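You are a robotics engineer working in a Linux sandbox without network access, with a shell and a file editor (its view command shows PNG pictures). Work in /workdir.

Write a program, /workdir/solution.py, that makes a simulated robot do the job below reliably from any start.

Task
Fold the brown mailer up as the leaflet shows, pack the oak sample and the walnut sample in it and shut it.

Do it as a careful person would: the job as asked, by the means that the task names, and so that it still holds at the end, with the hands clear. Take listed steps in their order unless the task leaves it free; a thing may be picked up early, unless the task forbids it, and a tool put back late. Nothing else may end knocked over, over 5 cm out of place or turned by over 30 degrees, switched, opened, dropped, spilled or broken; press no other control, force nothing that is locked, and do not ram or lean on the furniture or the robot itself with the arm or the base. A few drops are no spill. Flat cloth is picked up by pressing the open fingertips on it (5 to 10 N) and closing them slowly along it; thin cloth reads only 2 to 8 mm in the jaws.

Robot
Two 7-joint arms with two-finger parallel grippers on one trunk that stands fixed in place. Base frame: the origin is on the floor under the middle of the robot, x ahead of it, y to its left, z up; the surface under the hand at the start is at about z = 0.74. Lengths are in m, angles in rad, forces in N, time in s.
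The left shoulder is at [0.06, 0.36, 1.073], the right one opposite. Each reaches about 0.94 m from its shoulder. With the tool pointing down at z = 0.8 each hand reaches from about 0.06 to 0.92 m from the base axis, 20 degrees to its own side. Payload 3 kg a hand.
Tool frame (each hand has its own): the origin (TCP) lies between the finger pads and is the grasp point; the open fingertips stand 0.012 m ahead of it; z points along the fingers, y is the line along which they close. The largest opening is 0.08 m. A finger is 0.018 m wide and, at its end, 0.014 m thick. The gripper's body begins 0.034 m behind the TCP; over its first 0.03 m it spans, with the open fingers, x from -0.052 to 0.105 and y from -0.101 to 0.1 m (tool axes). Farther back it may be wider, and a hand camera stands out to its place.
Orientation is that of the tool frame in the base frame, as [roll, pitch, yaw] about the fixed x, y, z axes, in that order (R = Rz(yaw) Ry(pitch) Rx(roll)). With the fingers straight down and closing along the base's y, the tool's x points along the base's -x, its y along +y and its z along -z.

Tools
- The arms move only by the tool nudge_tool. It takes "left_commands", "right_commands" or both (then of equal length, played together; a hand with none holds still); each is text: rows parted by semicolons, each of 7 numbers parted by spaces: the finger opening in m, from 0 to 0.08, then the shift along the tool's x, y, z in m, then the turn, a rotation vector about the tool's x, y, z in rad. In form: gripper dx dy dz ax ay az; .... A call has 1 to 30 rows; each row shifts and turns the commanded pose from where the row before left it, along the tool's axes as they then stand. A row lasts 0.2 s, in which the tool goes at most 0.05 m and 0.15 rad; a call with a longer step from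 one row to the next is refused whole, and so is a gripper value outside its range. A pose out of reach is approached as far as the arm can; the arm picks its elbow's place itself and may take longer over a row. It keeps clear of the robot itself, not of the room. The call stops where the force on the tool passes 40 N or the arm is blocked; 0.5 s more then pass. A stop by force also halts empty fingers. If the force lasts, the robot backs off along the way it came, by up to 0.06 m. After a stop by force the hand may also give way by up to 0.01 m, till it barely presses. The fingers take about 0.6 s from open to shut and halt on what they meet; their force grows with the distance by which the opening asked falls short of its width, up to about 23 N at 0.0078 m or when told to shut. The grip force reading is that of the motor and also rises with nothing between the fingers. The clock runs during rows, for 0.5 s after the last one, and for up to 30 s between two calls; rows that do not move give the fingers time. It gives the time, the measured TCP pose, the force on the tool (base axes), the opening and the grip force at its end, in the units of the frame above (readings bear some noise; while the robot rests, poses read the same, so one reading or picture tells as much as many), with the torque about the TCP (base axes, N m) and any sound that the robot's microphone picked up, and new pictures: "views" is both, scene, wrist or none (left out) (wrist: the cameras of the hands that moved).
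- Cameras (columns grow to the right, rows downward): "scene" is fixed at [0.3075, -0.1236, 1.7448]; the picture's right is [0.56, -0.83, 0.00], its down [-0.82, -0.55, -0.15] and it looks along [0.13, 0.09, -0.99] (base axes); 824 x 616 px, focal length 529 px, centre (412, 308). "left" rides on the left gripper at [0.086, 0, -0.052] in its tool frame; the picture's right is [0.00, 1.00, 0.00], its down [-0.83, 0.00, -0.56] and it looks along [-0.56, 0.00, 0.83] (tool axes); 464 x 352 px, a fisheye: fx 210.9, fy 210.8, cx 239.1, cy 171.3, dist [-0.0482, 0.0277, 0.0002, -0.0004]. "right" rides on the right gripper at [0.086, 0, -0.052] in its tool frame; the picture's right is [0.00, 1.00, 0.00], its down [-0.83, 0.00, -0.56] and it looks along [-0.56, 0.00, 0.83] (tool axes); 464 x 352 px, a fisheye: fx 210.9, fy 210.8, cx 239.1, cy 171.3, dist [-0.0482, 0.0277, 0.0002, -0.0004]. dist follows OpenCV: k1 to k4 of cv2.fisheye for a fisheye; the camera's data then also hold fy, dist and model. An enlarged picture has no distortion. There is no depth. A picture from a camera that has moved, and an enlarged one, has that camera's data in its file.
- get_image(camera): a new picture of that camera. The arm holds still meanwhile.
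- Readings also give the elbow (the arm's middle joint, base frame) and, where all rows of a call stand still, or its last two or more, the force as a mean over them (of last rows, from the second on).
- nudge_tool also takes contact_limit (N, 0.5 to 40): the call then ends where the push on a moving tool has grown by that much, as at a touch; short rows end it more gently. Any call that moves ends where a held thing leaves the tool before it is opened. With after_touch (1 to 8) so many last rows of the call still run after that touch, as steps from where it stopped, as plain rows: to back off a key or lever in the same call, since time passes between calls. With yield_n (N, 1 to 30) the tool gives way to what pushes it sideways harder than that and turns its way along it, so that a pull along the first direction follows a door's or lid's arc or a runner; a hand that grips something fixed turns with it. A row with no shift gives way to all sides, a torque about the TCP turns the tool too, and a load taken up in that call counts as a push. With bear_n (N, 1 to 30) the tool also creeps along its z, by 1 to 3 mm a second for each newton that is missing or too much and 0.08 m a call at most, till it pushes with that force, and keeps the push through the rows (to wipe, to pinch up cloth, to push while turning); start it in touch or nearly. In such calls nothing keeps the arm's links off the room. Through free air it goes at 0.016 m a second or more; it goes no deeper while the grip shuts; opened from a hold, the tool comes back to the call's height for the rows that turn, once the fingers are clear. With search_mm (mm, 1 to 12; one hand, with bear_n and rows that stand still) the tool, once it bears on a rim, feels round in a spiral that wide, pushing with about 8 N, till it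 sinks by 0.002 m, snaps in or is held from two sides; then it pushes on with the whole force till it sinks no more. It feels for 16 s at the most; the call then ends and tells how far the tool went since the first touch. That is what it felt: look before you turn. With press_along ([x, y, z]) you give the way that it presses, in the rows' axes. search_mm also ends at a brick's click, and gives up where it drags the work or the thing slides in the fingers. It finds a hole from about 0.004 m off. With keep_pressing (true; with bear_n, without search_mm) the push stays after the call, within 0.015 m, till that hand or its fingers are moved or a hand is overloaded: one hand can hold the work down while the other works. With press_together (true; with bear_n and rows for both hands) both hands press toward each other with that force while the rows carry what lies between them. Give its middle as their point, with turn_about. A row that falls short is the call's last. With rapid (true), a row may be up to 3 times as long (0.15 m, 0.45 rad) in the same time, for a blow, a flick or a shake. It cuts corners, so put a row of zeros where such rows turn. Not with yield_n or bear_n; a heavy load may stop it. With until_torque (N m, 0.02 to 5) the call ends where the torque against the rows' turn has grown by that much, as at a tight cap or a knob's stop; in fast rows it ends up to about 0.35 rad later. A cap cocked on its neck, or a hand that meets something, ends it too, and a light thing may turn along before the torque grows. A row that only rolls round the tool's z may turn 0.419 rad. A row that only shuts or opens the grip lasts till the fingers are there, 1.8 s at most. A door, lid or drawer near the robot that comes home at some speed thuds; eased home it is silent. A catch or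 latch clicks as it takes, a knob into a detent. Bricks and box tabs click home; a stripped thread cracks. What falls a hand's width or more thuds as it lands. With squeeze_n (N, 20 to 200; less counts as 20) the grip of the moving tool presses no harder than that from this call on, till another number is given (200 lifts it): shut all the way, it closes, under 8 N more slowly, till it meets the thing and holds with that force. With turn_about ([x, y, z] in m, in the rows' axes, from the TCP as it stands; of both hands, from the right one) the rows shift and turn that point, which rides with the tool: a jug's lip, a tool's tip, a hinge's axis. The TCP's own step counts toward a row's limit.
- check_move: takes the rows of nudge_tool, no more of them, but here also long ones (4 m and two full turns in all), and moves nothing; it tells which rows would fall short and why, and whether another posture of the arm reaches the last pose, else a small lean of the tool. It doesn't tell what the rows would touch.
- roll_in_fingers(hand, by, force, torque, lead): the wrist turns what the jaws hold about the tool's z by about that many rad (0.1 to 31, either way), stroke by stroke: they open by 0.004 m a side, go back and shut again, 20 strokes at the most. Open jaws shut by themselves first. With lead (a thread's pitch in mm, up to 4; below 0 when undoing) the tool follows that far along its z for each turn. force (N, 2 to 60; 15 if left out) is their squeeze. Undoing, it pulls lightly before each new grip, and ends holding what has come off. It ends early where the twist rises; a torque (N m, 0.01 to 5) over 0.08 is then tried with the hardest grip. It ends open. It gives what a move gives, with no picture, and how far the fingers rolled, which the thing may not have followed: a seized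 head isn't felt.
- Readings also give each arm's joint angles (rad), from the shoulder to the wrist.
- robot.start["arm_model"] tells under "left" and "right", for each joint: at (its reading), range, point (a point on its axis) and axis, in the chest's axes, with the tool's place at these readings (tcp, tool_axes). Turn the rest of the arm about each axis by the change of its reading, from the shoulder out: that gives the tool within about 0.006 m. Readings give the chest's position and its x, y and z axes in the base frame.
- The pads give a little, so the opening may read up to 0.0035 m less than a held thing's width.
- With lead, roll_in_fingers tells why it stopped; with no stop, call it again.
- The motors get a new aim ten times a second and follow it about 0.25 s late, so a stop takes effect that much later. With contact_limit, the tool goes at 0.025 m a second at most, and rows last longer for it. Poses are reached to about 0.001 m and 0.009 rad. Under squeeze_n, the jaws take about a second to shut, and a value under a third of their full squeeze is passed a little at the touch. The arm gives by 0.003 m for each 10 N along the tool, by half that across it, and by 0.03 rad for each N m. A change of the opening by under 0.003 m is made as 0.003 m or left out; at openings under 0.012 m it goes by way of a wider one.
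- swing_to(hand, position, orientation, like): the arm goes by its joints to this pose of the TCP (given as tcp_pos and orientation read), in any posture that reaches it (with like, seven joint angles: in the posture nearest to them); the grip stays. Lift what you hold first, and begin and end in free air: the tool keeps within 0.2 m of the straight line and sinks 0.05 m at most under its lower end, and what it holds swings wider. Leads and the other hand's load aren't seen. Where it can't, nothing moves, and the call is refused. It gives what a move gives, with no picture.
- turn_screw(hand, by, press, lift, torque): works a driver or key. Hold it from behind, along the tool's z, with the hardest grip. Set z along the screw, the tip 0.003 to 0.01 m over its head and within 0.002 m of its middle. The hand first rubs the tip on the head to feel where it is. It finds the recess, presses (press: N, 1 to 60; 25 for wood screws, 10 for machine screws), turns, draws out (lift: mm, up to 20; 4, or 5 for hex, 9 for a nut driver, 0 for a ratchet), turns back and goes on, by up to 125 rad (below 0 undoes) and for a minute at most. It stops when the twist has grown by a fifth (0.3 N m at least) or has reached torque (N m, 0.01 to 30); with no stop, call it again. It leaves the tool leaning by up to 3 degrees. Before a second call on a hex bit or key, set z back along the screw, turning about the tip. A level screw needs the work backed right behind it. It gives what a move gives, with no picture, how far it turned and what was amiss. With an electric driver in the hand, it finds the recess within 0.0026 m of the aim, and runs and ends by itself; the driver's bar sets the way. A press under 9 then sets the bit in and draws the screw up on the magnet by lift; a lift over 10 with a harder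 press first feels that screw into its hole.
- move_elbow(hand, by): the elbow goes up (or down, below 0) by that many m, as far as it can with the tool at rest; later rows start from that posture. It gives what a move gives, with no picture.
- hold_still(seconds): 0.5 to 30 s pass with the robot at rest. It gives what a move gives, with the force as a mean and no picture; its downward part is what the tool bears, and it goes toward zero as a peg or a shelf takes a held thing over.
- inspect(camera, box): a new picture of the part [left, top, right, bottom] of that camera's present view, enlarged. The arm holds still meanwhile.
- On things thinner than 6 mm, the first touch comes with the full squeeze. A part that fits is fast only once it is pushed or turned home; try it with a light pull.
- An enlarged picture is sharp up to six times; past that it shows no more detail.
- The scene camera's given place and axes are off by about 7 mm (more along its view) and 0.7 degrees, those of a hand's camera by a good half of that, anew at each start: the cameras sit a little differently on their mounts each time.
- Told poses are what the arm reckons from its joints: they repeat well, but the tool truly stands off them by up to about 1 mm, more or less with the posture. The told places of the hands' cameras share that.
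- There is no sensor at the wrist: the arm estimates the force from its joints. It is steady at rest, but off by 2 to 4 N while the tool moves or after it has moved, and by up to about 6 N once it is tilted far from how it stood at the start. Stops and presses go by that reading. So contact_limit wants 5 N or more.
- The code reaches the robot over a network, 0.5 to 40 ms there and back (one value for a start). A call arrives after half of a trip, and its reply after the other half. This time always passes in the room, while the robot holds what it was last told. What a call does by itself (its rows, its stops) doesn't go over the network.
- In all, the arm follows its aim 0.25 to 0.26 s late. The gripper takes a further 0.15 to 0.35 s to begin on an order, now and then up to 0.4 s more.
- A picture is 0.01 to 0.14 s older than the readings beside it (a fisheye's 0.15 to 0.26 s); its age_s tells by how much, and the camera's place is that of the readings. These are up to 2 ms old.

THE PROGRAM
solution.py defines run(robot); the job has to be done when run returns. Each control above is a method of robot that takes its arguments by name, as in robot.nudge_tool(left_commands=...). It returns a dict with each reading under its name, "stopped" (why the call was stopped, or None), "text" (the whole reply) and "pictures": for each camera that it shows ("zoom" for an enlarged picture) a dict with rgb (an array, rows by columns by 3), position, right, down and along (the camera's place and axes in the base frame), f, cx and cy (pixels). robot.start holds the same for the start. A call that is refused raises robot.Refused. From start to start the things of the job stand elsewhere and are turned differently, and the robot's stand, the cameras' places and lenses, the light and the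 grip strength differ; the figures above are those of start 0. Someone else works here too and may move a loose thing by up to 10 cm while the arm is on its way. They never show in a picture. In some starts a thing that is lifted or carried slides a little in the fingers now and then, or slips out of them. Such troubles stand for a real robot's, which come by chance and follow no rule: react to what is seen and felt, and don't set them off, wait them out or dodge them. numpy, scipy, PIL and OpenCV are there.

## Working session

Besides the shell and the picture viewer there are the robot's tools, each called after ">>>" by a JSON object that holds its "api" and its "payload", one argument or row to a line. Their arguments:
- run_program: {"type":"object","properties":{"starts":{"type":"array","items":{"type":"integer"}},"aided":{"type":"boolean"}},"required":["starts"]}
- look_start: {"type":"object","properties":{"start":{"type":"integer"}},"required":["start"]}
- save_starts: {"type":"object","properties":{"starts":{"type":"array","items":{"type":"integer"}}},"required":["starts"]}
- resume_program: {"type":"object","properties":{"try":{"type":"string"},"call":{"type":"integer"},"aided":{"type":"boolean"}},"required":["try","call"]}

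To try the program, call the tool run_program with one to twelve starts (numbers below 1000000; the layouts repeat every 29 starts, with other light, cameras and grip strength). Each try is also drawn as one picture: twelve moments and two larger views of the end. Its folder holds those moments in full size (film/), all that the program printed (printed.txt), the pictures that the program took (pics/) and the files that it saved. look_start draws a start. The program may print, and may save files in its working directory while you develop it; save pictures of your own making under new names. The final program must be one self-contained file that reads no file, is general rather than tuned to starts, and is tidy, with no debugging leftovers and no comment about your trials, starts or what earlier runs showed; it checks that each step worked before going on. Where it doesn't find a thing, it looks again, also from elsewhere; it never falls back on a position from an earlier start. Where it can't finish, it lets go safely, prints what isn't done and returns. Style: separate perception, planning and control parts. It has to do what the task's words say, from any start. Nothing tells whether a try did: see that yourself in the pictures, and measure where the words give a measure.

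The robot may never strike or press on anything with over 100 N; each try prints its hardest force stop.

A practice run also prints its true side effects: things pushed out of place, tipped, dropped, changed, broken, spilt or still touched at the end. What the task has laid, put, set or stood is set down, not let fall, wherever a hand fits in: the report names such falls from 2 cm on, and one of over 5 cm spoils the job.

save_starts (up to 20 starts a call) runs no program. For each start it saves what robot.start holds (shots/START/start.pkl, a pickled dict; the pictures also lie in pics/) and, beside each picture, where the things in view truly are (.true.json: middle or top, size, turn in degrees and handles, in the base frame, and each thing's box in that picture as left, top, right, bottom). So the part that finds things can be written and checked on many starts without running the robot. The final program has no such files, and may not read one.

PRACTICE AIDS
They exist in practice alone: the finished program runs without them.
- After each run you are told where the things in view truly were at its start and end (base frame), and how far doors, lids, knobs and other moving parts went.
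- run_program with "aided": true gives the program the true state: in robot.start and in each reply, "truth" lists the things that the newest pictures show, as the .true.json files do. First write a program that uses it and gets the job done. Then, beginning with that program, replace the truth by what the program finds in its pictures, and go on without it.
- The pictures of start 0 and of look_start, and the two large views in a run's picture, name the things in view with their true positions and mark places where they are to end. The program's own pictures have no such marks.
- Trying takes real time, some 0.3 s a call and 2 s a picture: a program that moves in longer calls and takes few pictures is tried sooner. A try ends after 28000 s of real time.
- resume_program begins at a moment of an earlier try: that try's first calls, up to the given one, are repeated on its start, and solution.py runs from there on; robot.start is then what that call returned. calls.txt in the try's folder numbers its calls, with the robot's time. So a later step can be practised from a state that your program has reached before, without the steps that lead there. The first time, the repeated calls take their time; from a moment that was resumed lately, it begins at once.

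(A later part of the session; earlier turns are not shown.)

```bash
cd /workdir; cat src/p4*.py src/p5*.py
```

```text
# ======================================================================================
# Planning: where on the bench to work
# ======================================================================================

class Bench:
    """Maps of how far each cell lies inside the bench's edges, and how far from any fixed obstacle."""

    def __init__(self, views, things):
        z = things[0].frame.origin[2]
        free = cv2.morphologyEx(np.uint8(carve(views, z) < 0), cv2.MORPH_OPEN, np.ones((3, 3), np.uint8))
        for thing in things:
            free |= footprint(thing, 20)
        free = cv2.morphologyEx(free, cv2.MORPH_CLOSE, np.ones((3, 3), np.uint8))
        labels = cv2.connectedComponents(free)[1]
        free = labels == labels[map_cells(things[0].frame.origin)]
        top = self.hull(free & (carve(views, z) < 0))
        toward_robot = top.copy()
        toward_robot[0, abs(MAP_Y) < 150] = True
        self.inside = self.depth(top)
        self.room = self.depth(free | (~top & ((self.inside > -45) | self.hull(toward_robot))))

    @staticmethod
    def hull(mask):
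        filled = np.zeros(mask.shape, np.uint8)
        return cv2.fillConvexPoly(filled, cv2.convexHull(cv2.findNonZero(np.uint8(mask))), 1) > 0

    @staticmethod
    def depth(mask):
        inner, outer = (cv2.distanceTransform(np.uint8(m), cv2.DIST_L2, 5) for m in (mask, ~mask))
        return (inner - outer) * CELL


def placed_at(points, places):
    """Where the mailer-frame points lie, for each of the places (x, y, yaw)."""
    places = np.asarray(places, float)[..., None, :]
    u, v = np.asarray(points, float)[:, :2].T
    c, s = cos(places[..., 2]), sin(places[..., 2])
    return np.stack([places[..., 0] + c * u - s * v, places[..., 1] + s * u + c * v], -1)


def both_sides(*points):
    return np.array([(side * u, v) for u, v in points for side in (-1, 1)], float)


class Site(NamedTuple):
    """What a part of the work needs of its place, as points in the mailer's frame."""
    best: tuple             # the x, y and yaw that suit the arms, and how far each may stray
    slack: tuple
    borne: np.ndarray       # these must be over the bench
    low: np.ndarray         # these must be clear of the samples
    wide: np.ndarray        # and these too of all else


BLANK = Thing(MAILER, Frame(np.zeros(3), 0)).rim()[::4, :2]
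BLANK_MIDDLE = vec(0, 50, 0)
FLAT_SITE = Site((420, 100, -88), (70, 50, 9), both_sides((185, -60), (185, 60), (85, -85), (60, 300)),
                 np.r_[BLANK, both_sides((45, 315), (75, -165))],
                 np.array([(-45, 350), (0, 350), (45, 350), (290, -25), (290, 25)], float))
BOX_SITE = Site((520, 60, -90), (35, 55, 8), both_sides((235, -60), (235, 60)),
                np.r_[BLANK[abs(BLANK[:, 1]) < 60], both_sides((262, 0), (200, 110), (200, -110), (180, 180))],
                np.r_[both_sides((290, -30), (290, 30), (345, -25), (345, 25)), [(-150, 205), (-70, 205)]])


def shortfall(field, points, places, margin):
    return np.maximum(margin - field[map_cells(placed_at(points, places))].min(-1), 0)


def sample_room(sample):
    return Bench.depth(~footprint(sample))


def choose_place(bench, samples, site):
    """The x, y and yaw that best suit the arms, the bench and the samples."""
    places = lattice(range(330, 640, 10), range(-80, 260, 10), range(-104, -55, 4)).reshape(-1, 3)
    cost = (((places - site.best) / site.slack) ** 2).sum(1)
    cost += (shortfall(bench.inside, site.borne, places, 5) / 3) ** 2
    cost += (shortfall(bench.room, np.r_[site.low, site.wide], places, 15) / 3) ** 2
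    for sample in samples:
        cost += .7 * (shortfall(sample_room(sample), site.low, places, 20) > 0)
    return places[cost.argmin()]


def place_of(frame):
    return vec(*frame.origin[:2], frame.yaw)


def frame_at(place, z):
    return Frame(vec(*place[:2], z), place[2])


def slide(corners, step):
    """Places along a route through the corners, on which the blank's middle goes in straight lines."""
    def middle(yaw):
        return vec(*(rotation(Z, yaw) @ BLANK_MIDDLE)[:2], 0)

    spots, route = [corner + middle(corner[2]) for corner in corners], [corners[0]]
    for a, b in zip(spots, spots[1:]):
        count = int((np.linalg.norm((b - a)[:2]) + 3 * abs(b - a)[2]) / step) + 2
        route += [spot - middle(spot[2]) for spot in np.linspace(a, b, count)[1:]]
    return np.array(route)


CAGES = [np.array([(side * u, v), (-side * 141.6, -57.6)])[::order]     # opposite inner corners, left hand's first
         for u, v in ((141.6, 57.6), (82.4, 220)) for side in (-1, 1) for order in (-1, 1)]


def can_cage(corners, route, shoulders):
    """At which places of the route the arms reach these corners and keep clear of each other."""
    rays = placed_at(corners, route) - shoulders
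    reach = np.linalg.norm(rays, axis=-1)
    arms = shoulders[:, None] + rays[:, :, None] * np.linspace(.3, 1, 8)[:, None]
    apart = np.linalg.norm(arms[:, 0, :, None] - arms[:, 1, None], axis=-1).min((1, 2))
    return (apart > 175) & (reach.min(1) > 280) & (reach.max(1) < 775)


def choose_route(bench, samples, start, goal, shoulders):
    """A route for the flat blank: straight, or with the turn made at a better spot."""
    turn = wrap(goal[2] - start[2])
    options = []
    for yaw in [start[2] + turn] + [start[2] + turn - 360 * np.sign(turn)] * int(abs(turn) > 135):
        end = vec(*goal[:2], yaw)
        options.append([start, end])
        for spot in lattice(range(340, 640, 20), range(0, 300, 30)).reshape(-1, 2):
            ends = [vec(*spot - (rotation(Z, a) @ BLANK_MIDDLE)[:2], a) for a in (start[2], yaw)]
            options.append([start, *ends, end])
    rooms = [sample_room(sample) for sample in samples]

    def cost(corners):
        route = slide(corners, 20)
        lack = shortfall(bench.room, BLANK, route, 15) + shortfall(bench.inside, [BLANK_MIDDLE], route, 120)
        caged = np.array([can_cage(cage, route, shoulders) for cage in CAGES])
        gaps = (~(caged[:, 1:] & caged[:, :-1]).any(0)).sum()
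        return (len(route) + (lack ** 2).sum() + 300 * gaps
                + sum(25 * shortfall(room, BLANK, route, 15).any() for room in rooms))

    return slide(min(options, key=cost), 8)


def choose_stroke(route, shoulders):
    """The cage that goes farthest along the route, the side for each hand's camera, and that part of the route."""
    counts = [np.argmin([*can_cage(cage, route, shoulders), False]) for cage in CAGES]
    corners, route = CAGES[np.argmax(counts)], route[:max(counts)]
    if len(route) < 2:
        raise Trouble("the blank lies out of reach")
    midway = route[len(route) // 2]
    rays = placed_at(corners, midway) - shoulders
    cameras = np.degrees(np.arctan2(rays[:, 1], rays[:, 0])) + (135, 225) - midway[2]
    return corners, np.rint(cameras / 90) * 90, route


def swept(points, places):
    mask = np.zeros((len(MAP_X), len(MAP_Y)), bool)
    mask[map_cells(placed_at(points, places))] = True
    return mask


def choose_parking(bench, sample, others, work_area):
    """The nearest spot at the right that is clear of the work, with a free way to it."""
    points = map_points(sample.frame.origin[2])
    lack = [85 - Bench.depth(~work_area), 80 - bench.room, 60 - bench.inside, points[..., 1],
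            np.linalg.norm(points[..., :2] - (60, -360), axis=-1) - 760, 340 - points[..., 0],
            *(85 - sample_room(other) for other in others)]
    way = sample.frame.origin + np.linspace(0, 1, 8)[1:, None, None, None] * (points - sample.frame.origin)
    lack.append(55 - bench.room[map_cells(way)].min(0))
    cost = np.linalg.norm(points - sample.frame.origin, axis=-1) + (np.maximum(lack, 0) ** 2).sum(0)
    return points[np.unravel_index(cost.argmin(), cost.shape)]


# ======================================================================================
# Planning: the arms' postures
# ======================================================================================

class Arm:
    """The kinematics of one arm."""

    def __init__(self, start, hand):
        model, chest = start["arm_model"][hand], np.array(start["chest axes"])
        self.side = -1 if hand == "left" else 1
        self.zero, self.limits = np.array(model["at"]), np.array(model["range"])
        self.pivots = (np.array(model["point"]) @ chest + start["chest position"]) * 1000
        self.axes = unit(np.array(model["axis"]) @ chest)
        self.tool = Rotation.from_matrix((np.array(model["tool_axes"]) @ chest).T).as_matrix()
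        self.tip = (np.array(model["tcp"]) @ chest + start["chest position"]) * 1000 + TIP * self.tool[:, 2]

    def forward(self, joints):
        """The fingertips' place, the tool's axes, and the joints' pivots and axes."""
        turn, shift, pivots, axes = np.eye(3), np.zeros(3), [], []
        for pivot, axis, angle in zip(self.pivots, self.axes, np.degrees(joints - self.zero)):
            pivots.append(turn @ pivot + shift)
            axes.append(turn @ axis)
            turn = turn @ rotation(axis, angle)
            shift = pivots[-1] - turn @ pivot
        return turn @ self.tip + shift, turn @ self.tool, np.array(pivots), np.array(axes)

    def track(self, way, joints, like=None):
        """The joints that reach the pose by the least motion, or nearest to like, and the error left."""
        for count in range(60):
            tip, tool, pivots, axes = self.forward(joints)
            error = np.r_[way.tip - tip, 300 * tool @ turn_between(tool, way.axes)]
            jacobian = np.r_[np.cross(axes, tip - pivots).T, 300 * axes.T]
            inverse = jacobian.T @ np.linalg.inv(jacobian @ jacobian.T + 10 * np.eye(6))
            step = inverse @ error
            if like is not None and count < 50:
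                step += (np.eye(7) - inverse @ jacobian) @ (vec(.3, .1, .3, .1, .5, .1, 0) * (like - joints))
            elif abs(error).max() < .05:
                break
            joints = np.clip(joints + step * .3 / max(abs(step).max(), .3), *self.limits.T)
        return joints, np.linalg.norm(error)

    def posture(self, way, elbow):
        """The joints for a pose, with the elbow swung outward by about so many rad."""
        wrist = way.tip - 212 * way.axes[:, 2] - self.pivots[0]
        azimuth = self.side * np.arctan2(wrist[1], wrist[0])
        roll, middle = azimuth - self.side * np.arctan2(way.axes[1, 0], way.axes[0, 0]), self.limits[6].mean()
        like = vec(azimuth - elbow, .3, elbow, 2.2, 0, .7, middle + wrap(roll - middle, 2 * np.pi))
        return self.track(way, like, like)[0]

    def prepare(self, entry, ways, elbow):
        """The joints at the entry pose from which the ways can be followed, well off the joints' ends."""
        def trial(change):
            first = joints = self.posture(ways[0], elbow + change)
            merit = .12
            for way in ways:
                joints, error = self.track(way, joints)
                merit = min(merit, abs(joints[:, None] - self.limits).min() - (error > 1) * error / 50)
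            return merit - .05 * abs(change), first

        merit, joints = trial(0)
        if merit < .12:
            joints = max((trial(change) for change in (0, -.2, .2, -.4, .4, -.6)), key=lambda found: found[0])[1]
        for share in np.linspace(0, 1, 8)[1:]:
            joints = self.track(entry._replace(tip=ways[0].tip + share * (entry.tip - ways[0].tip)), joints)[0]
        return joints


# ======================================================================================
# Control
# ======================================================================================

STIFFNESS = 3.3                             # N for each mm by which a hand is held off its aim
SAFE_HEIGHT = 320                           # over the bench, and clear of the upright lid


class Rig:
    """Moves the hands through poses in the base frame."""

    def __init__(self, robot):
        self.robot, self.reading, self.clicks = robot, robot.start, 0
        self.aim = {hand: self.measured(hand) for hand in HANDS}

    def measured(self, hand):
        return hand_pose(self.reading, hand)

    def width(self, hand):
        return self.measured(hand).gap

    def lift_force(self, hand):
        return self.reading[hand + "_force"][2]

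    def settle(self, hand):
        """After a stop, a swing or a release, the robot goes on from where the hand stands."""
        self.aim[hand] = self.measured(hand).grip(self.aim[hand].gap)

    def call(self, control, **arguments):
        try:
            self.reading = control(**arguments)
        except self.robot.Refused as refusal:
            raise Trouble(f"the robot refused: {refusal}")
        self.clicks += sum(line.count("click") for line in self.reading["text"].splitlines() if line.startswith("heard"))
        return self.reading["stopped"]

    def rows(self, paths, step):
        """The paths cut into rows of equal count; None in a path, or its end, holds that hand still."""
        rows = {hand: [self.aim[hand]] for hand in paths}
        for index in range(max(map(len, paths.values()))):
            legs = {}
            for hand, path in paths.items():
                a = rows[hand][-1]
                b = path[index] if index < len(path) and path[index] is not None else a
                legs[hand] = a, b, turn_between(a.axes, b.axes)
            count = max(max(np.linalg.norm(b.back(TIP).tip - a.back(TIP).tip) / step, np.linalg.norm(turn) / .135)
                        for a, b, turn in legs.values())
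            for hand, (a, b, turn) in legs.items():
                for share in np.linspace(0, 1, max(int(np.ceil(count - 1e-6)), 1) + 1)[1:]:
                    axes = a.axes @ Rotation.from_rotvec(turn * share).as_matrix()
                    rows[hand].append(Way(a.tip + share * (b.tip - a.tip), axes, b.gap))
        return {hand: ways[1:] for hand, ways in rows.items()}

    def commands(self, hand, ways):
        lines = []
        for a, b in zip([self.aim[hand], *ways], ways):
            shift = (b.back(TIP).tip - a.back(TIP).tip) @ a.axes
            lines.append(" ".join(f"{x:.6f}" for x in (b.gap / 1000, *shift / 1000, *turn_between(a.axes, b.axes))))
        return ";".join(lines)

    def move(self, paths, step=40, carrying=False, **options):
        """Follow the paths, by at most step a row. A card that slips out of the jaws does not end the move."""
        rows = self.rows(paths, step)
        while any(rows.values()):
            stop = self.call(self.robot.nudge_tool, **options,
                             **{hand + "_commands": self.commands(hand, ways[:30]) for hand, ways in rows.items()})
            if stop:
                done = int(stop.split("row")[1].split()[0].strip(":,")) - 1 if "row" in stop else 0
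                paths = {hand: rows[hand][done:] if hand in rows else [self.aim[hand]] for hand in HANDS}
                for hand in rows:
                    self.aim[hand] = self.aim[hand].grip(rows[hand][done].gap)
                for hand in HANDS:
                    self.settle(hand)
                if carrying or "left the tool" not in stop:
                    raise Trouble(stop)
                rows = self.rows(paths, 40)
                continue
            for hand, ways in rows.items():
                self.aim[hand], rows[hand] = ways[:30][-1], ways[30:]
            if "out of reach" in self.reading["text"]:
                for hand in rows:
                    self.settle(hand)
                raise Trouble("a pose was out of reach")

    def set_gap(self, hand, gap):
        self.move({hand: [self.aim[hand].grip(gap)] * 4})

    def release(self, hand, gap):
        self.set_gap(hand, gap)
        self.settle(hand)

    def swing(self, hand, way, joints):
        stop = self.call(self.robot.swing_to, hand=hand, position=(way.back(TIP).tip / 1000).tolist(),
                         orientation=Rotation.from_matrix(way.axes).as_euler("xyz").tolist(), like=joints.tolist())
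        self.settle(hand)
        if stop:
            raise Trouble(stop)

    def press(self, hand, way, force):
        """Come down slowly from just above the pose till the fingertips push with this force."""
        idle, depth = self.lift_force(hand), force / STIFFNESS
        self.move({hand: [way.up(-depth)]}, step=2)
        felt = self.lift_force(hand) - idle
        if felt < 1:
            raise Trouble("the fingers met nothing")
        if felt < force - 4:
            self.move({hand: [way.up(-depth - (force - felt) / STIFFNESS)]}, step=2)

    def feel(self, hand, way, step, **options):
        """Go toward the pose, but no farther than to a touch. Tells whether there was one."""
        try:
            self.move({hand: [way]}, step, contact_limit=8, **options)
        except Trouble as stop:
            if "as much as was asked" not in str(stop):
                raise
            return True
        return False

    def wait(self, seconds):
        self.call(self.robot.hold_still, seconds=seconds)


class Hands:
    """Moves a working hand and a holding one in the mailer's frame.

    All poses are written for a worker on the right, and mirrored when the left hand works.
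    """

    def __init__(self, robot, scene):
        self.rig, self.scene = Rig(robot), scene
        self.arms = {hand: Arm(robot.start, hand) for hand in HANDS}
        self.shoulders = np.array([self.arms[hand].pivots[0, :2] for hand in HANDS])
        self.on_wall = False
        self.assign(1)

    def assign(self, side):
        self.side = side
        self.holder, self.worker = HANDS[::side]

    def placed(self, way):
        return self.scene.mailer.frame.out(way.on_side(self.side))

    def here(self, hand):
        return self.scene.mailer.frame.into(self.rig.aim[hand]).on_side(self.side)

    def move(self, work=(), hold=(), step=40, **options):
        paths = {self.worker: work, self.holder: hold}
        self.rig.move({hand: [way and self.placed(way) for way in path] for hand, path in paths.items() if path},
                      step, **options)

    def swing(self, hand, way, later=(), elbow=.3):
        """Swing to a pose in the base frame, in a posture that suits the later ones."""
        self.rig.swing(hand, way, self.arms[hand].prepare(way, later or [way], elbow))

    def lift(self, z):
        """Both hands go straight up to this height over the bench."""
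        paths = {hand: [aim.up(self.scene.height + z - aim.tip[2])] for hand, aim in self.rig.aim.items()
                 if aim.tip[2] < self.scene.height + z - 20}
        if paths:
            self.rig.move(paths)

    def go_to(self, ways):
        """Both hands swing to poses in the base frame, first the one that makes room for the other."""
        self.lift(SAFE_HEIGHT)
        left_first = ways[0].tip[1] - self.rig.aim["right"].tip[1] > self.rig.aim["left"].tip[1] - ways[1].tip[1]
        for hand, way in list(zip(HANDS, ways))[::1 if left_first else -1]:
            if np.linalg.norm(way.tip - self.rig.aim[hand].tip) > 10:
                self.swing(hand, way)

    def aside(self, hand, way):
        """The pose high over this one, and out at the hand's own side of the mailer."""
        side, (u, v, z) = 1 if hand == self.worker else -1, way.tip
        return way._replace(tip=vec(side * max(side * u, 190), v, max(z, SAFE_HEIGHT)))

    def stand_clear(self):
        paths = {}
        for hand in HANDS:
            way = self.here(hand)
            aside = self.aside(hand, way)
            if np.linalg.norm(aside.tip - way.tip) > 20:
                paths[hand] = [way.up(aside.tip[2] - way.tip[2]), aside]
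        if paths:
            self.move(paths.get(self.worker), paths.get(self.holder))

    def enter(self, side, work=(), hold=(), later=(), elbow=.8):
        """Swing the hands into their postures out at the sides, and follow the paths in from there."""
        self.assign(side)
        self.stand_clear()
        for hand, path, ahead in ((self.worker, work, later), (self.holder, hold, ())):
            if path:
                ways = [self.placed(way) for way in (path[-1], *ahead)]
                self.swing(hand, self.placed(self.aside(hand, path[0])), ways, elbow)
        self.move(work, hold)

    def press(self, way, force):
        self.rig.press(self.holder, self.placed(way), force)

    def take_wall(self, grip):
        """The holder shuts its jaws on the front wall and pushes the mailer down on the bench."""
        self.move(hold=[grip.back(38).shifted(v=-6), grip], step=15)
        self.on_wall, grip = True, grip.grip(0)
        self.move(hold=[grip] * 4)
        if not 1 < self.rig.width(self.holder) < 8:
            raise Trouble("the front wall is not between the jaws")
        self.move(hold=[grip.up(-2), grip.up(-5)], step=2)

    def leave_wall(self):
        self.rig.settle(self.holder)
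        self.rig.release(self.holder, 70)
        self.on_wall, way = False, self.here(self.holder).shifted(v=-26)
        self.move(hold=[way, way.back(36), way.back(45).shifted(v=-44)], step=20)

    def back_off(self):
        """Let go of whatever is held, and draw both hands back along their fingers."""
        for hand in (self.worker, self.holder):
            self.rig.settle(hand)
            if hand == self.holder and self.on_wall:
                self.leave_wall()
            elif self.here(hand).tip[2] < SAFE_HEIGHT - 60:
                if self.rig.width(hand) > self.rig.aim[hand].gap + 1:
                    self.rig.release(hand, min(self.rig.width(hand) + 12, 80))
                self.rig.move({hand: [self.rig.aim[hand].back(55)]}, step=15)
```

```bash
cd /workdir; cat src/p6*.py
```

```text
# ======================================================================================
# The job
# ======================================================================================

ATTEMPTS = 4


def word(side):
    return "right" if side > 0 else "left"


def between(poses, parts):
    """The tuples of numbers from each of these to the next, in so many parts."""
    return [pose for a, b in zip(poses, poses[1:]) for pose in np.linspace(a, b, parts + 1)[1:]]


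class Job:
    """The steps of the work. Each raises Trouble unless it sees or feels that it has worked."""

    def __init__(self, robot):
        self.scene = Scene(robot)
        self.hands = Hands(robot, self.scene)
        self.rig = self.hands.rig
        self.bench = self.flat_place = self.box_place = None
        self.loose = 2
        self.in_doubt = []

    def steps(self):
        yield "find the blank", self.feel_blank
        yield "calibrate the cameras", self.calibrate
        yield "choose where to work", self.plan_places
        yield "make room on the bench", self.make_room
        yield "lay the blank in place", self.lay_blank
        yield "fold the front wall", self.fold_front_wall
        yield "raise the tuck flap's edge", self.raise_tuck
        yield "fold the back wall", self.fold_back_wall
        for side in (1, -1):
            yield f"fold the {word(side)} ears", partial(self.fold_ears, side)
        for side in (1, -1):
            yield f"roll the {word(side)} wall in", partial(self.roll_side_wall, side)
        yield "pack the first sample", partial(self.pack_sample, -30)
        yield "pack the second sample", partial(self.pack_sample, 30)
        for side in (1, -1):
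            yield f"fold the {word(side)} wing", partial(self.fold_wing, side)
        yield "shut the lid", self.shut_lid

    def run(self):
        steps = list(self.steps())
        for index, (title, step) in enumerate(steps):
            if not self.attempt(title, step):
                print("Not done:", "; ".join(title for title, _ in steps[index:]))
                return
        print("The samples are packed and the mailer is shut.")

    def attempt(self, title, step):
        for _ in range(ATTEMPTS):
            try:
                step()
                return True
            except Trouble as trouble:
                print(f"Could not {title}: {trouble}")
                self.recover()
        return False

    def recover(self):
        """Let go, get clear and see how things stand."""
        for _ in range(2):
            try:
                self.hands.back_off()
                views = self.survey(0)
                for hinge in self.in_doubt:
                    self.scene.read(views, hinge)
                return
            except Trouble as trouble:
                print(f"While getting clear: {trouble}")

    # ---------------------------------------------------------------- looking and checking

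    def look_from(self, ways):
        self.hands.go_to(ways)
        return self.scene.look()

    def survey(self, samples):
        """Find the mailer and so many samples, from as many lookouts as that takes."""
        views = []
        for ways in LOOKOUTS:
            views += self.look_from(ways)
            if self.scene.find_mailer(views) and self.scene.find_samples(views, samples):
                return views
        raise Trouble("the mailer or a sample is nowhere to be seen")

    def look_again(self, tolerance=8):
        """With the hands about to touch it, see just where the mailer is."""
        before = self.scene.mailer.frame
        if not self.scene.follow_mailer(self.scene.look()) or before.distance(self.scene.mailer.frame) > tolerance:
            raise Trouble("the mailer has moved")

    def confirm(self, folds):
        """Stand clear, and see that each hinge has at least its angle: hinge -> (usual, least)."""
        self.hands.stand_clear()
        self.scene.expect({hinge: usual for hinge, (usual, _) in folds.items()})
        views = self.scene.look()
        self.scene.follow_mailer(views)
        angles = {hinge: self.scene.read(views, hinge) for hinge in folds}
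        if not self.scene.follow_mailer(views):
            raise Trouble("the mailer does not look as it should")
        for hinge, (_, least) in folds.items():
            if angles[hinge] < least:
                raise Trouble(f"the {hinge} stands at {angles[hinge]:.0f} degrees")
        self.in_doubt = []

    def feel_blank(self):
        """Find the blank, and touch it to learn the bench's height."""
        self.survey(0)
        touch = Way(self.scene.mailer.frame.point(BLANK_MIDDLE + CARD * Z), leaning(0, 0, 180), 0)
        self.hands.go_to((touch.up(SAFE_HEIGHT), LOOKOUTS[1][1]))
        self.rig.move({"left": [touch.up(25)]})
        if not self.rig.feel("left", touch.up(-25), 2):
            raise Trouble("the fingertips did not meet the blank")
        self.scene.set_height(self.rig.measured("left").tip[2] - CARD)
        self.rig.move({"left": [touch.up(250)]})
        self.look_again(25)

    def calibrate(self):
        """Look at the blank from all round, to learn how the cameras sit on their mounts."""
        middle = self.scene.mailer.frame.point(BLANK_MIDDLE)
        frame = Frame(vec(*middle[:2].clip((430, 20), (520, 150)), middle[2]), -90)
        poses = [[frame.out(way.on_side(side)) for side in (-1, 1)] for way in CALIBRATION_POSES]
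        self.hands.go_to(poses[0])
        views = []
        for ways in poses:
            self.rig.move({hand: [way] * 4 for hand, way in zip(HANDS, ways)})
            views += self.scene.look()
        learn_shift(views[::2])
        learn_shift(views[1::2])
        if not self.scene.follow_mailer(views, calibrate=True):
            raise Trouble("the mailer has moved")

    # ---------------------------------------------------------------- placing the work

    def plan_places(self):
        views = [view for ways in LOOKOUTS[:0:-1] for view in self.look_from(ways)] + self.survey(self.loose)
        self.bench = Bench(views, [self.scene.mailer, *self.scene.samples])
        self.flat_place = choose_place(self.bench, self.scene.samples, FLAT_SITE)
        self.box_place = choose_place(self.bench, self.scene.samples, BOX_SITE)

    def is_near(self, place, distance, angle):
        off = place_of(self.scene.mailer.frame) - place
        return np.linalg.norm(off[:2]) < distance and abs(wrap(off[2])) < angle

    def route(self):
        start = place_of(self.scene.mailer.frame)
        return choose_route(self.bench, self.scene.samples, start, self.flat_place, self.hands.shoulders)

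    def make_room(self):
        """Set aside the samples that lie where the blank or the hands will go."""
        for _ in range(self.loose + 1):
            if len(self.scene.samples) < self.loose:
                self.survey(self.loose)
            work_area = (swept(BLANK, self.route()) | swept(FLAT_SITE.low, [self.flat_place])
                         | swept(BOX_SITE.low, np.linspace(self.flat_place, self.box_place, 8)))
            in_the_way = [sample for sample in self.scene.samples if sample_room(sample)[work_area].min() < 12]
            if not in_the_way:
                return
            sample = min(in_the_way, key=lambda found: found.frame.origin[1])
            others = [other for other in self.scene.samples if other is not sample]
            self.set_aside(sample, choose_parking(self.bench, sample, others, work_area))
        raise Trouble("a sample is still in the way")

    def set_aside(self, sample, spot):
        grip = self.pick_up(sample, 0)
        down = grip._replace(tip=spot + GRIP_HEIGHT * Z)
        self.rig.move({"right": [grip.up(8), grip.up(24), down.up(24)]}, step=20, carrying=True)
        self.set_down(down)
        self.scene.samples = []

    def lay_blank(self):
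        """Slide and turn the flat blank to its place, stroke by stroke."""
        for _ in range(8):
            if self.is_near(self.flat_place, 15, 4):
                return
            self.shove()
            self.survey(0)
        raise Trouble("the blank does not follow the fingers")

    def shove(self):
        corners, cameras, route = choose_stroke(self.route(), self.hands.shoulders)

        def paths(places, clearance, z=0):
            return {hand: [frame_at(place, self.scene.height).out(nook_pose(corner, camera, clearance).up(z))
                           for place in places] for hand, corner, camera in zip(HANDS, corners, cameras)}

        for hand, path in paths(route[::10], 15).items():
            self.hands.swing(hand, path[0].up(250), path)
        self.rig.move(paths(route[:1], 15, 14))
        self.look_again()
        self.rig.move(paths(route[:1], 15), step=5)
        self.rig.move(paths(route, 3), step=9)
        self.scene.mailer = self.scene.mailer.at(frame_at(route[-1], self.scene.height))
        self.rig.move(paths(route[-1:], 8), step=5)
        self.rig.move(paths(route[-1:], 8, 30), step=15)

    def keep_at(self, place):
        """Carry the mailer to this place by its front wall, unless it is about there."""
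        if self.is_near(place, 22, 6):
            return
        grip = wall_grip(45, 33, 85, 0, 36)
        self.hands.enter(1, [grip.shifted(0, -45, 80), grip.shifted(0, -45, 50)], later=[grip])
        self.look_again()
        self.hands.move([grip.shifted(0, -4, 42), grip], step=15)
        self.hands.move([grip.grip(0)] * 4)
        start = place_of(self.scene.mailer.frame)
        way = vec(*(place - start)[:2], wrap(place[2] - start[2]))
        frames = [frame_at(start + share * way, self.scene.height) for share in (1 - cos(span(0, 180, 15))) / 2]
        self.rig.move({"right": [frame.out(grip.grip(0)) for frame in frames]}, step=15, carrying=True)
        self.scene.mailer = self.scene.mailer.at(frames[-1])
        self.rig.release("right", grip.gap)
        self.hands.move([grip.shifted(0, -5, 42), grip.shifted(0, -50, 70)])
        self.hands.stand_clear()
        if not self.scene.follow_mailer(self.scene.look()):
            raise Trouble("the mailer did not come along")

    # ---------------------------------------------------------------- folding

    def fold_front_wall(self):
        if self.scene.mailer.angle("front wall") < 30:
            self.lay_blank()
        hands, start = self.hands, front_lip(0, -7)
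        hands.enter(1, [start.up(40), start.up(9)], [BASE_HOLD.up(40), BASE_HOLD.up(9)],
                    [front_push(angle) for angle in (50, 100, 148)], elbow=.5)
        self.look_again()
        self.in_doubt = ["front wall"]
        hands.press(BASE_HOLD, 24)
        hands.move([start.up(2), start.up(-.8)], [None, hands.here(hands.holder).shifted(v=-2)], step=2)
        hands.move([front_lip(0, 4).up(-.8)], step=3)
        hands.move([front_lip(a, ramp(a, (0, 15), (4, 5.5))) for a in span(0, 33, 3)], step=3)
        hands.move([*(front_lip(a, 3 + a / 15) for a in span(29, 13, 4)), front_lip(10, -7), front_push(0, -7).up(2)], step=4)
        hands.move([front_push(a, 5, ramp(a, (10, 50), (8, 6))) for a in span(10, 130, 5)], step=5)
        hands.move([front_push(a) for a in span(133, 148, 2)], step=3)
        self.rig.wait(7)
        hands.move([*(front_push(a, 3, 7) for a in span(130, 72, 15)), front_push(68, -8, 7)], step=12)
        hands.move(hold=[BASE_HOLD.up(20)])
        self.confirm({"front wall": (86, 74)})

    def raise_tuck(self):
        """Bend the tuck flap up a little, so that a finger can get under it."""
        self.keep_at(self.flat_place)
        hands, start, hold = self.hands, tuck_lip(0, -7), side_hold(60, 170, 60)
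        hands.enter(-1, [start.shifted(0, -40, 100), start.shifted(0, -15, 40), start.up(9)], [hold.up(40), hold.up(9)],
                    elbow=.3)
        self.look_again()
        self.in_doubt = ["tuck flap"]
        hands.press(hold, 24)
        hands.move([start.up(2), start.up(-.8)], [None, hands.here(hands.holder).shifted(v=2)], step=2)
        hands.move([tuck_lip(0, 4).up(-.8)], step=3)
        hands.move([tuck_lip(a, ramp(a, (0, 15), (4, 5.5))) for a in span(0, 45, 3)], step=3)
        end = tuck_lip(14, -7)
        hands.move([*(tuck_lip(a, 3 + a / 20) for a in span(41, 17, 4)), end], step=4)
        hands.move([end.up(20), end.shifted(0, -20, 80)], [hold.up(10), hold.up(90)])
        self.confirm({"tuck flap": (17, 9)})

    def fold_back_wall(self):
        self.keep_at(self.flat_place)
        hands, start, hold = self.hands, back_hook(0, -8), side_hold(175)
        hands.enter(-1, [start.shifted(0, -30, 100), start.up(45), start.up(9)], [hold.up(40), hold.up(9)],
                    [back_pinch(24), back_pinch(108), back_pinch(58), *map(back_push, (36, 100, 148))], elbow=.5)
        self.look_again()
        self.in_doubt = ["back wall", "lid", "tuck flap"]
        hands.press(hold, 27)
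        hands.move([start], step=2)
        hands.move([back_hook(a, 2) for a in (0, 1, 2, 3, 5)], step=4)
        hands.move([back_hook(a, ramp(a, (5, 12), (2, 0)), ramp(a, (5, 20), (11, 15)), ramp(a, (7, 20), (36, 14)))
                    for a in (7, 9, 11, 13, 15, 18, 21, 24)], step=10)
        hands.move([back_pinch(24, 14)] + [back_pinch(24)] * 3)
        if self.rig.width(hands.worker) < 1:
            raise Trouble("the tuck flap is not between the jaws")
        hands.move([back_pinch(a) for a in span(27, 108, 4)], step=18)
        hands.move([back_pinch(a) for a in span(100, 58, 7)], step=30)
        hands.move([back_pinch(58, 30)] * 3 + [back_pinch(58, 30).up(45)])
        hands.move([back_push(36, -20).up(80), back_push(36, -20)])
        hands.move([back_push(a) for a in span(40, 100, 5)], step=15)
        hands.move([back_push(a) for a in span(104, 132, 4)], step=12)
        hands.move([back_push(a) for a in span(134, 148, 2)], step=4)
        self.rig.wait(8)
        hands.move([*(back_push(a) for a in span(143, 84, 8)), back_push(84).shifted(0, 10, 50)], step=25)
        hands.move(hold=[hold.up(25)])
        self.scene.expect({"lid": 13, "tuck flap": 2})
        self.confirm({"back wall": (85, 70)})

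    def fold_ears(self, side):
        self.keep_at(self.box_place)
        hands, start, hold = self.hands, back_ear(0).shifted(v=11), side_hold(172)
        hands.enter(side, [start.shifted(60, 0, 40), start.shifted(60, 0, 10)], [hold.up(40), hold.up(9)],
                    [*map(back_ear, (0, 45, 90, 146)), front_ear(0), front_ear(148)])
        self.look_again()
        self.in_doubt = [f"{word(side)} back ear", f"{word(side)} front ear"]
        hands.press(hold, 27)
        hands.move([start.shifted(25), start, *(back_ear(a) for a in span(0, 90, 7.5))], step=15)
        hands.move([back_ear(a) for a in span(100, 146, 8)], step=10)
        self.rig.wait(6)
        start, turned = front_ear(0).shifted(v=-14), back_ear(90)
        hands.move([back_ear(130), back_ear(110), turned, turned.shifted(18), turned.shifted(18, -15, 50),
                    start.up(55), start, front_ear(0)], step=25)
        hands.move([front_ear(a) for a in span(7.5, 148, 7.5)], step=10)
        self.rig.wait(6)
        hands.move([*(front_ear(a) for a in span(135, 75, 15)), front_ear(75).shifted(15), front_ear(70).shifted(20, 0, 50)],
                   step=20)
        hands.move([front_ear(70).shifted(100, 0, 100)], [hold.up(20)])
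        self.confirm({hinge: (83, 70) for hinge in self.in_doubt})

    def enter_at_wall(self, side, u, lean, work, later):
        """Bring the worker to the start of its path, and hold the front wall with the other hand."""
        grip = wall_grip(u, 37, 89, lean, 30).on_side(-1)
        near = grip.back(50).shifted(v=-45)
        self.hands.enter(side, work, [near.up(30), near], later)
        self.look_again()
        self.hands.take_wall(grip)

    def roll_side_wall(self, side):
        self.keep_at(self.box_place)
        hands, start = self.hands, side_lip(0, -8)
        outer, top, inner = self.in_doubt = [f"{word(side)} {name}" for name in ("outer wall", "wall top", "inner wall")]
        later = [start, *map(side_lift, (15, 50, 90)), straddle(90, 23, 0)]
        if side > 0:
            self.enter_at_wall(side, 45, 22, [lid_nudge(115).up(45)], later)
            self.straighten_back_wall()
            hands.move([start.up(150), start.up(30), start.up(9)])
        else:
            self.enter_at_wall(side, 45, 22, [start.up(40), start.up(9)], later)
        hands.move([start.up(2), start.up(-.8)], step=2)
        hands.move([side_lip(0, 6).up(-.8)], step=3)
        hands.move([side_lip(a, ramp(a, (15, 50), (6, 2))) for a in span(0, 56, 3)], step=4)
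        hands.move([*(side_lip(a, 1) for a in span(50, 26, 6)), side_lip(22, -10), side_lift(0).shifted(14)], step=6)
        hands.move([side_lift(a) for a in span(0, 40, 3)], step=7)
        hands.move([side_lift(a) for a in span(44, 90, 4)], step=12)
        self.scene.expect({outer: 72, top: 55, inner: 12})
        if self.scene.read(self.scene.look([hands.worker]), outer) < 50:
            raise Trouble("the side wall did not come up")
        hands.move([side_roll(a) for a in span(50, 90, 10)], step=10)
        hands.move([straddle(78, 58, 60), straddle(78, 50, 60)], step=6)
        hands.move([straddle(96 - gap / 2, z, gap) for z, gap in ((46, 50), (40, 50), (35, 44), (30, 44), (26, 38), (22, 38))],
                   step=6)
        hands.move([straddle(95 - gap / 2, 22, gap) for gap in (30, 30, 22, 22, 14, 14)])
        self.seat_side_wall()
        hands.leave_wall()
        self.scene.expect({outer: 90, top: 81, inner: 99, "front wall": 89, "back wall": 88, "lid": 10,
                           f"{word(side)} front ear": 90, f"{word(side)} back ear": 90})
        self.confirm({})

    def straighten_back_wall(self):
        """Push the upright lid forward, so that the back ears lie level under the side walls."""
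        self.hands.move([lid_nudge(115), lid_nudge(80)], step=20)
        self.hands.move([lid_nudge(42)], step=8)
        self.hands.move([lid_nudge(60), lid_nudge(70).up(45), lid_nudge(70).shifted(170, 0, 45)])

    def seat_side_wall(self):
        """Squeeze the double wall and push it down till both its tabs click home."""
        hands, z, clicks = self.hands, 23, self.rig.clicks
        hands.move([straddle(90, z, 0)] * 5)
        idle = self.rig.lift_force(hands.worker)
        for _ in range(10):
            push = self.rig.lift_force(hands.worker) - idle
            if self.rig.clicks >= clicks + 2:
                break
            if push < 26 and z > 4:
                z -= min(3, (30 - push) / 3)
                hands.move([straddle(90, z, 0)], step=2)
            else:
                self.rig.wait(3)
        hands.move([straddle(90, 21, 0)], step=4)
        self.rig.release(hands.worker, 30)
        hands.move([straddle(90, 120, 30)])
        if self.rig.clicks < clicks + 2:
            raise Trouble("the tabs did not click")

    def fold_wing(self, side):
        self.keep_at(self.box_place)
        hands, start, wing = self.hands, wing_push(0, 22), f"{word(side)} wing"
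        self.enter_at_wall(side, 5, 10, [start.back(50).up(30), start.back(50)], [*map(wing_push, (0, 90, 153))])
        self.in_doubt = [wing]
        hands.move([start.back(40), start, wing_push(0)], step=20)
        hands.move([wing_push(a) for a in span(4, 153, 5)], step=6)
        self.rig.wait(7)
        hands.move([*(wing_push(a) for a in span(147, 76, 8)), wing_push(76).back(45)], step=12)
        hands.leave_wall()
        self.confirm({wing: (89, 76)})

    def shut_lid(self):
        self.keep_at(self.box_place)
        hands, start = self.hands, tuck_press(9, 0)
        hands.enter(1, [start.up(50), start.up(30), start.up(8)],
                    [BACK_STOP.shifted(*shift) for shift in ((-70, 30, 80), (-15, 20, 15), (0, 8, 0))],
                    [tuck_fork(35, 115, 0, 35), lid_press(69), lid_press(93)], elbow=.6)
        self.look_again()
        self.in_doubt = ["lid", "tuck flap"]
        hands.move(hold=[BACK_STOP], step=4)

        def crease(angle):
            return tuck_press(ramp(angle, (0, 8, 20, 70), (9, 12, 14, 16)), angle)

        hands.move([start.up(5), start.up(-1.5)], step=2)
        hands.move([crease(a).up(-1.5) for a in span(4, 118, 4)], step=6)
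        self.rig.wait(5)
        hands.move([*(crease(a) for a in span(112, 58, 8)), crease(58).up(15)], step=12)
        forks = [(13, 68, 0, 50), (16, 76, 0, 48), (20, 88, 0, 46), (27, 100, 0, 42), (35, 115, 0, 35),
                 (45, 115, 11, 35), (55, 115, 21, 35), (61, 115, 27, 35), (68, 115, 32, 35)]
        hands.move([tuck_fork(*forks[0]).up(25), tuck_fork(*forks[0]).up(8)])
        hands.move([tuck_fork(*fork) for fork in between(forks, 3)], step=6)
        hands.move([lid_press(69, gap) for gap in (42, 48, 54, 60, 66, 66)])
        hands.move([lid_press(a) for a in span(71, 93, 2)], step=4)
        self.rig.wait(5)
        hands.move([lid_press(90).up(10), lid_press(90).up(150)], [BACK_STOP.shifted(v=10), BACK_STOP.shifted(-100, 40, 100)],
                   step=20)
        self.scene.expect({"tuck flap": 89})
        self.confirm({"lid": (91, 84)})

    # ---------------------------------------------------------------- the samples

    def pick_up(self, sample, offset):
        """Shut the right hand's jaws on a sample, and give that pose."""
        grip = sample_grip(sample.frame, offset)
        self.hands.assign(1)
        self.hands.swing("right", grip.up(SAFE_HEIGHT - 40), [grip], .5)
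        self.scene.samples = []
        for z in (110, 45, 16):
            self.rig.move({"right": [grip.up(z)]}, step=30)
            before, sample = sample, follow(sample.at(self.on_bench(sample.frame)), self.scene.look(["right"]))
            if not sample or before.frame.distance(sample.frame) > 12:
                raise Trouble("the sample has moved")
            grip = sample_grip(sample.frame, offset)
        self.rig.move({"right": [grip.up(16)]})
        if self.rig.feel("right", grip, 5):
            raise Trouble("a finger came down on something")
        self.rig.set_gap("right", 0)
        if not 46 < self.rig.width("right") < 52:
            raise Trouble("the sample is not between the jaws")
        return grip.grip(0)

    def on_bench(self, frame):
        return Frame(vec(*frame.origin[:2], self.scene.height), frame.yaw)

    def set_down(self, way):
        self.rig.feel("right", way, 5, carrying=True)
        self.rig.release("right", 64)
        self.rig.move({"right": [self.rig.aim["right"].up(30)]}, step=15)

    def pack_sample(self, u):
        self.keep_at(self.box_place)
        hands = self.hands
        self.survey(self.loose)
        grip = self.pick_up(min(self.scene.samples, key=lambda sample: sample.frame.distance(self.scene.mailer.frame)),
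                            GRIP_OFFSET)
        self.rig.move({"right": [grip.up(8), grip.up(34)]}, step=15, carrying=True)
        hands.move([sample_carry(max(hands.here("right").tip[0], 230), -50, 40), sample_carry(215, -50, 40)],
                   step=25, carrying=True)
        self.look_again()
        hands.move([sample_carry(190, -70, 92), sample_carry(u, -70, 92), sample_carry(u, -25, 82)], step=30, carrying=True)
        if self.rig.feel("right", hands.placed(sample_carry(u, -25, 24)), 6, carrying=True):
            raise Trouble("the sample met the mailer's rim")
        hands.move([sample_carry(u, -17, 22.5)], step=8, carrying=True)
        self.rig.release("right", 56)
        self.loose -= 1
        hands.move([sample_carry(u, -22, 70, 56), sample_carry(u, -70, 130, 56)], step=25)
        self.confirm({})


def run(robot):
    Job(robot).run()
```

```bash
cd /workdir; cat dev/harness.py dev/build.py dev/ed.py dev/lk.py; ls runs/090_start11 | head -80
```

```text
# ---------------------------------------------------------------- development harness
import pickle, time, sys, os
np.set_printoptions(precision=1, suppress=True, linewidth=200)
OPT = dict(oracle=False, until=None, resume=None, dump=True, hook=None)
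#OPTIONS
T0 = time.time()
class Proxy:
    def __init__(s, robot):
        s.r = robot; s.start = robot.start; s.Refused = robot.Refused; s.n = 0; s.truth = {}; s.t = 0; s.note(robot.start)
    def note(s, r):
        t = r.get('truth') or []
        if isinstance(t, dict): t = t.get('things', t)
        for a in t: s.truth[a['name']] = dict(a, n=s.n)
        s.t = r.get('time', s.t)
    def __getattr__(s, k):
        f = getattr(s.r, k)
        def g(**kw):
            if k == 'nudge_tool' and OPT.get('split') and OPT['split'][0] <= s.n <= OPT['split'][1] and 'contact_limit' not in kw and not kw.get('_'):
                rows = {a: b.split(';') for a, b in kw.items() if a.endswith('commands')}; m = OPT['split'][2]; txt = ''
                for i in range(0, len(list(rows.values())[0]), m):
                    r = g(**{**kw, **{a: ';'.join(b[i:i + m]) for a, b in rows.items()}, '_': 1, 'views': OPT.get('views', 'wrist')}); txt += r['text'] + '\n'
                    fr = s.job.scene.mailer.frame
                    print('    ', s.n, *['%s %s F%s' % (h[0], fr.local(hand_pose(r, h).tip), np.array(r[h + '_force']) @ fr.axes) for h in HANDS], ' '.join('%s=%.0f' % (short(q), a) for q, a in sorted(s.angles(0).items()) if abs(a) > 1))
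                    if r['stopped']: break
                return dict(r, text=txt)
            kw.pop('_', 0)
            r = f(**kw); s.n += 1; s.note(r)
            if r.get('stopped'): print('   stop', s.n, r['stopped'][:120])
            odd = [l for l in r['text'].split('\n') if not l.startswith(('time', 'left_', 'right_', 'chest', 'left joints', 'right joints', 'truth', 'stops so', 'stopped'))]
            if odd and k != 'get_image' and not r.get('stopped'): print('   note', s.n, ' | '.join(odd)[:200])
            return r
        return g
    def angles(s, age=99999):
        return {k[13:].replace('lid wing', 'wing'): a['now'] for k, a in s.truth.items() if 'now' in a and 'mailer' in k and s.n - a['n'] <= age}
    def frame(s):
        m = s.truth.get('brown mailer')
        if not m: return None
        a = [(0, 0)]; b = [m['centre'][:2]]
        for k, p in MAILER.panels.items():
            t = s.truth.get('brown mailer ' + k.replace(' wing', ' lid wing'))
            if t and s.n - t['n'] < 3 and p.pivot and (p.parent == 'base' or t['pivot'][2] < .7425):
                v = {'ear': 87.8 * np.sign(p.outline[0][1]), 'ing': 170.8}.get(k[-3:], p.pivot[1]); a.append((p.pivot[0], v)); b.append(t['pivot'][:2])
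        a = np.array(a, float); b = np.array(b) * 1e3; yaw = m['yaw']
        if len(a) > 2:
            A = a - a.mean(0); B = b - b.mean(0); yaw = np.degrees(np.arctan2((A[:, 0] * B[:, 1] - A[:, 1] * B[:, 0]).sum(), (A * B).sum()))
        return Frame(vec(*(b.mean(0) - rotation(Z, yaw)[:2, :2] @ a.mean(0)), 740.3), yaw)
def short(k): return k if k == 'lid' else ''.join(w[0] for w in k.split())
def pack(views): return [({k: v for k, v in w.picture.items() if k != 'truth'}, np.r_[w.camera.shift, w.camera.tilt], w.camera.tint.copy(), tuple(w.hand)) for w in views]
def run(robot):
    P = Proxy(robot)
    if OPT['resume']:
        S = pickle.load(open(OPT['resume'], 'rb')); P.start = {**S['start'], **robot.start}; P.n = S['n']; P.truth = S['truth']
    job = P.job = Job(P); sc = job.scene; cur = ['']; skip = 0
    if OPT['resume']:
        skip = S['index']; sc.mailer = Thing(MAILER, Frame(*S['frame']), S['angles']); sc.samples = [Thing(SAMPLE, Frame(*f)) for f in S['samples']]
        for h in HANDS: m, sc.cameras[h].tint = OPT.get('cams', S['cams'])[h]; sc.cameras[h].shift, sc.cameras[h].tilt = np.array(m[:3]), np.array(m[3:]); job.rig.aim[h] = Way(*S['aim'][h])
        job.bench = Bench.__new__(Bench); job.bench.__dict__.update(S['bench']); job.__dict__.update(S['job'])
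    look = sc.look
    def logged_look(hands=HANDS):
        v = look(hands); f = P.frame()
        if OPT['dump']: pickle.dump(dict(views=pack(v), truth=dict(P.truth), n=P.n, frame=f and tuple(f), angles=P.angles(), fresh=P.angles(2), step=cur[0], est=(tuple(sc.mailer.frame), sc.mailer.angles)), open('look_%03d.pkl' % P.n, 'wb'))
        if OPT['oracle']: sc.expect({k: a for k, a in P.angles(2).items() if k in MAILER.panels})
        return v
    sc.look = logged_look
    def err():
        f = P.frame()
        return '' if f is None else 'err %s %.1f' % (f.local(sc.mailer.frame.origin), wrap(sc.mailer.frame.yaw - f.yaw))
    fm = sc.follow_mailer
    def logged_follow(views, *a, **k):
        ok = fm(views, *a, **k); print('   follow', P.n, ok, 'sup %.2f' % support(sc.mailer, views), err()); return ok
    sc.follow_mailer = logged_follow
    global follow
    fo = follow
    def logged_f(thing, views, *a, **k):
        r = fo(thing, views, *a, **k)
        if thing.shape is SAMPLE:
            t = r or fit(thing, views); best = min([(np.linalg.norm(t.frame.origin[:2] - np.array(q['centre'][:2]) * 1e3), k, q) for k, q in P.truth.items() if 'sample' in k] or [(0, '', dict(centre=[0, 0], yaw=0))], key=lambda z: z[0])
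            print('   sample', P.n, bool(r), 'sup %.2f' % support(t, views), best[1][:3], t.frame.origin[:2] - np.array(best[2]['centre'][:2]) * 1e3, '%.1f' % wrap(t.frame.yaw - best[2]['yaw'], 90))
        elif not r: print('   (fit sup %.2f)' % support(fit(thing, views), views))
        return r
    follow = logged_f
    rd = sc.read
    def logged_read(views, hinge, *a, **k):
        got = rd(views, hinge, *a, **k); true = P.angles().get(hinge)
        print('   read', hinge, '%.0f' % got, 'true', true, '' if hinge in P.angles(2) else '(old)')
        if OPT['oracle'] and hinge in P.angles(2): sc.expect({hinge: true}); return true
        return got
    sc.read = logged_read
    steps = list(job.steps()); job.steps = lambda: steps[skip:]; att = job.attempt; index = [skip]
    def logged_attempt(title, *a):
        cur[0] = title; ok = att(title, *a); index[0] += 1
        print('%s n%d t%.0f real%.0f %s at %s %s |' % (title, P.n, P.t, time.time() - T0, ok, place_of(sc.mailer.frame), err()), ' '.join('%s=%.0f' % (short(k), a) for k, a in sorted(P.angles().items()) if abs(a) > 1))
        if title.startswith('choose'): print('   places', job.flat_place, job.box_place, [place_of(s.frame) for s in sc.samples])
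        if title.startswith('calib'): print('   mounts', *[np.r_[c.shift, c.tilt] * (1, 1, 1, 1e3, 1e3, 1e3) for c in sc.cameras.values()], 'z', sc.height)
        sys.stdout.flush()
        if ok: pickle.dump(dict(start={k: P.start[k] for k in ('arm_model', 'chest axes', 'chest position')}, n=P.n, truth=P.truth, index=index[0], frame=tuple(sc.mailer.frame), angles=sc.mailer.angles,
            samples=[tuple(s.frame) for s in sc.samples], cams={h: (np.r_[c.shift, c.tilt], c.tint) for h, c in sc.cameras.items()}, aim={h: tuple(w) for h, w in job.rig.aim.items()}, bench=job.bench.__dict__ if job.bench else {},
            job={k: v for k, v in job.__dict__.items() if isinstance(v, (int, float, bool, np.ndarray, list, set, dict))}), open('state_%03d.pkl' % P.n, 'wb'))
        if OPT['until'] and title.startswith(OPT['until']): raise SystemExit
        return ok
    job.attempt = logged_attempt
    if OPT['hook']: OPT['hook'](job, P)
    try: job.run()
    except SystemExit: pass
import sys; sys.path.insert(0,'/workdir/dev'); import load
# build.py final | build.py "python statements that set OPT"
a=sys.argv[1] if len(sys.argv)>1 else ''
s=load.source()
if a!='final': s+=open('/workdir/dev/harness.py').read().replace('#OPTIONS',a)
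compile(s,'solution.py','exec'); open('/workdir/solution.py','w').write(s); print(len(s.splitlines()),'lines')
import glob
def sub(old,new,count=1):
    hits=[f for f in sorted(glob.glob('/workdir/src/p*.py')) if old in open(f).read()]
    assert len(hits)==1,(hits,old[:80])
    s=open(hits[0]).read(); assert count==0 or s.count(old)==count,(s.count(old),old[:80])
    open(hits[0],'w').write(s.replace(old,new))
def cut(first,upto,new=''):
    hits=[f for f in sorted(glob.glob('/workdir/src/p*.py')) if first in open(f).read()]
    assert len(hits)==1,(hits,first[:80])
    s=open(hits[0]).read(); assert s.count(first)==1; i=s.index(first); j=s.index(upto,i+len(first)) if upto else len(s)
    open(hits[0],'w').write(s[:i]+new+s[j:])
import sys,pickle,glob,numpy as np,cv2
sys.path.insert(0,'/workdir/dev'); import load; F=load.load()
def get(path,fresh=False):
    D=pickle.load(open(path,'rb')); views=[]
    for pic,m,t,h in D['views']:
        c=F.Camera(); m=m*(not fresh); c.shift,c.tilt=m[:3],m[3:]; c.tint=t.copy(); views.append(F.View(pic,c,F.Way(*h)))
    D['V']=views; D['E']=F.Thing(F.MAILER,F.Frame(*D['est'][0]),D['est'][1])
    if D['frame']: D['T']=F.Thing(F.MAILER,F.Frame(*D['frame']),D['angles'])
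    return D
def draw(things,views,name='/tmp/d.png',sc=2,cols=2):
    ims=[]
    for v in views:
        im=cv2.resize(np.ascontiguousarray(v.picture['rgb'][...,::-1]),None,fx=sc,fy=sc,interpolation=cv2.INTER_CUBIC)
        for t,col in zip(things,[(0,0,255),(255,255,0),(255,0,255),(0,255,255)]):
            _,p,s=F.silhouette(t,v)
            for q in v.pixels(p): cv2.circle(im,(int((q[0]+.5)*sc),int((q[1]+.5)*sc)),1,col,-1)
        ims.append(im)
    while len(ims)%cols: ims.append(ims[0]*0)
    cv2.imwrite(name,np.vstack([np.hstack(ims[i:i+cols]) for i in range(0,len(ims),cols)]))
calls.txt
film
film.png
look_130.pkl
look_146.pkl
look_152.pkl
look_163.pkl
look_169.pkl
look_189.pkl
look_194.pkl
look_203.pkl
look_209.pkl
look_223.pkl
look_229.pkl
look_243.pkl
look_249.pkl
look_264.pkl
look_291.pkl
look_297.pkl
look_312.pkl
look_332.pkl
look_338.pkl
look_349.pkl
look_369.pkl
look_374.pkl
look_378.pkl
look_381.pkl
look_384.pkl
look_392.pkl
look_399.pkl
look_405.pkl
look_414.pkl
look_418.pkl
look_422.pkl
look_425.pkl
look_428.pkl
look_436.pkl
look_445.pkl
look_449.pkl
look_453.pkl
look_456.pkl
look_459.pkl
look_467.pkl
look_476.pkl
look_482.pkl
look_496.pkl
look_502.pkl
look_516.pkl
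look_522.pkl
look_538.pkl
pics
printed.txt
solution.py
state_146.pkl
state_163.pkl
state_189.pkl
state_223.pkl
state_243.pkl
state_332.pkl
state_369.pkl
state_445.pkl
state_476.pkl
state_496.pkl
state_516.pkl
state_538.pkl
```

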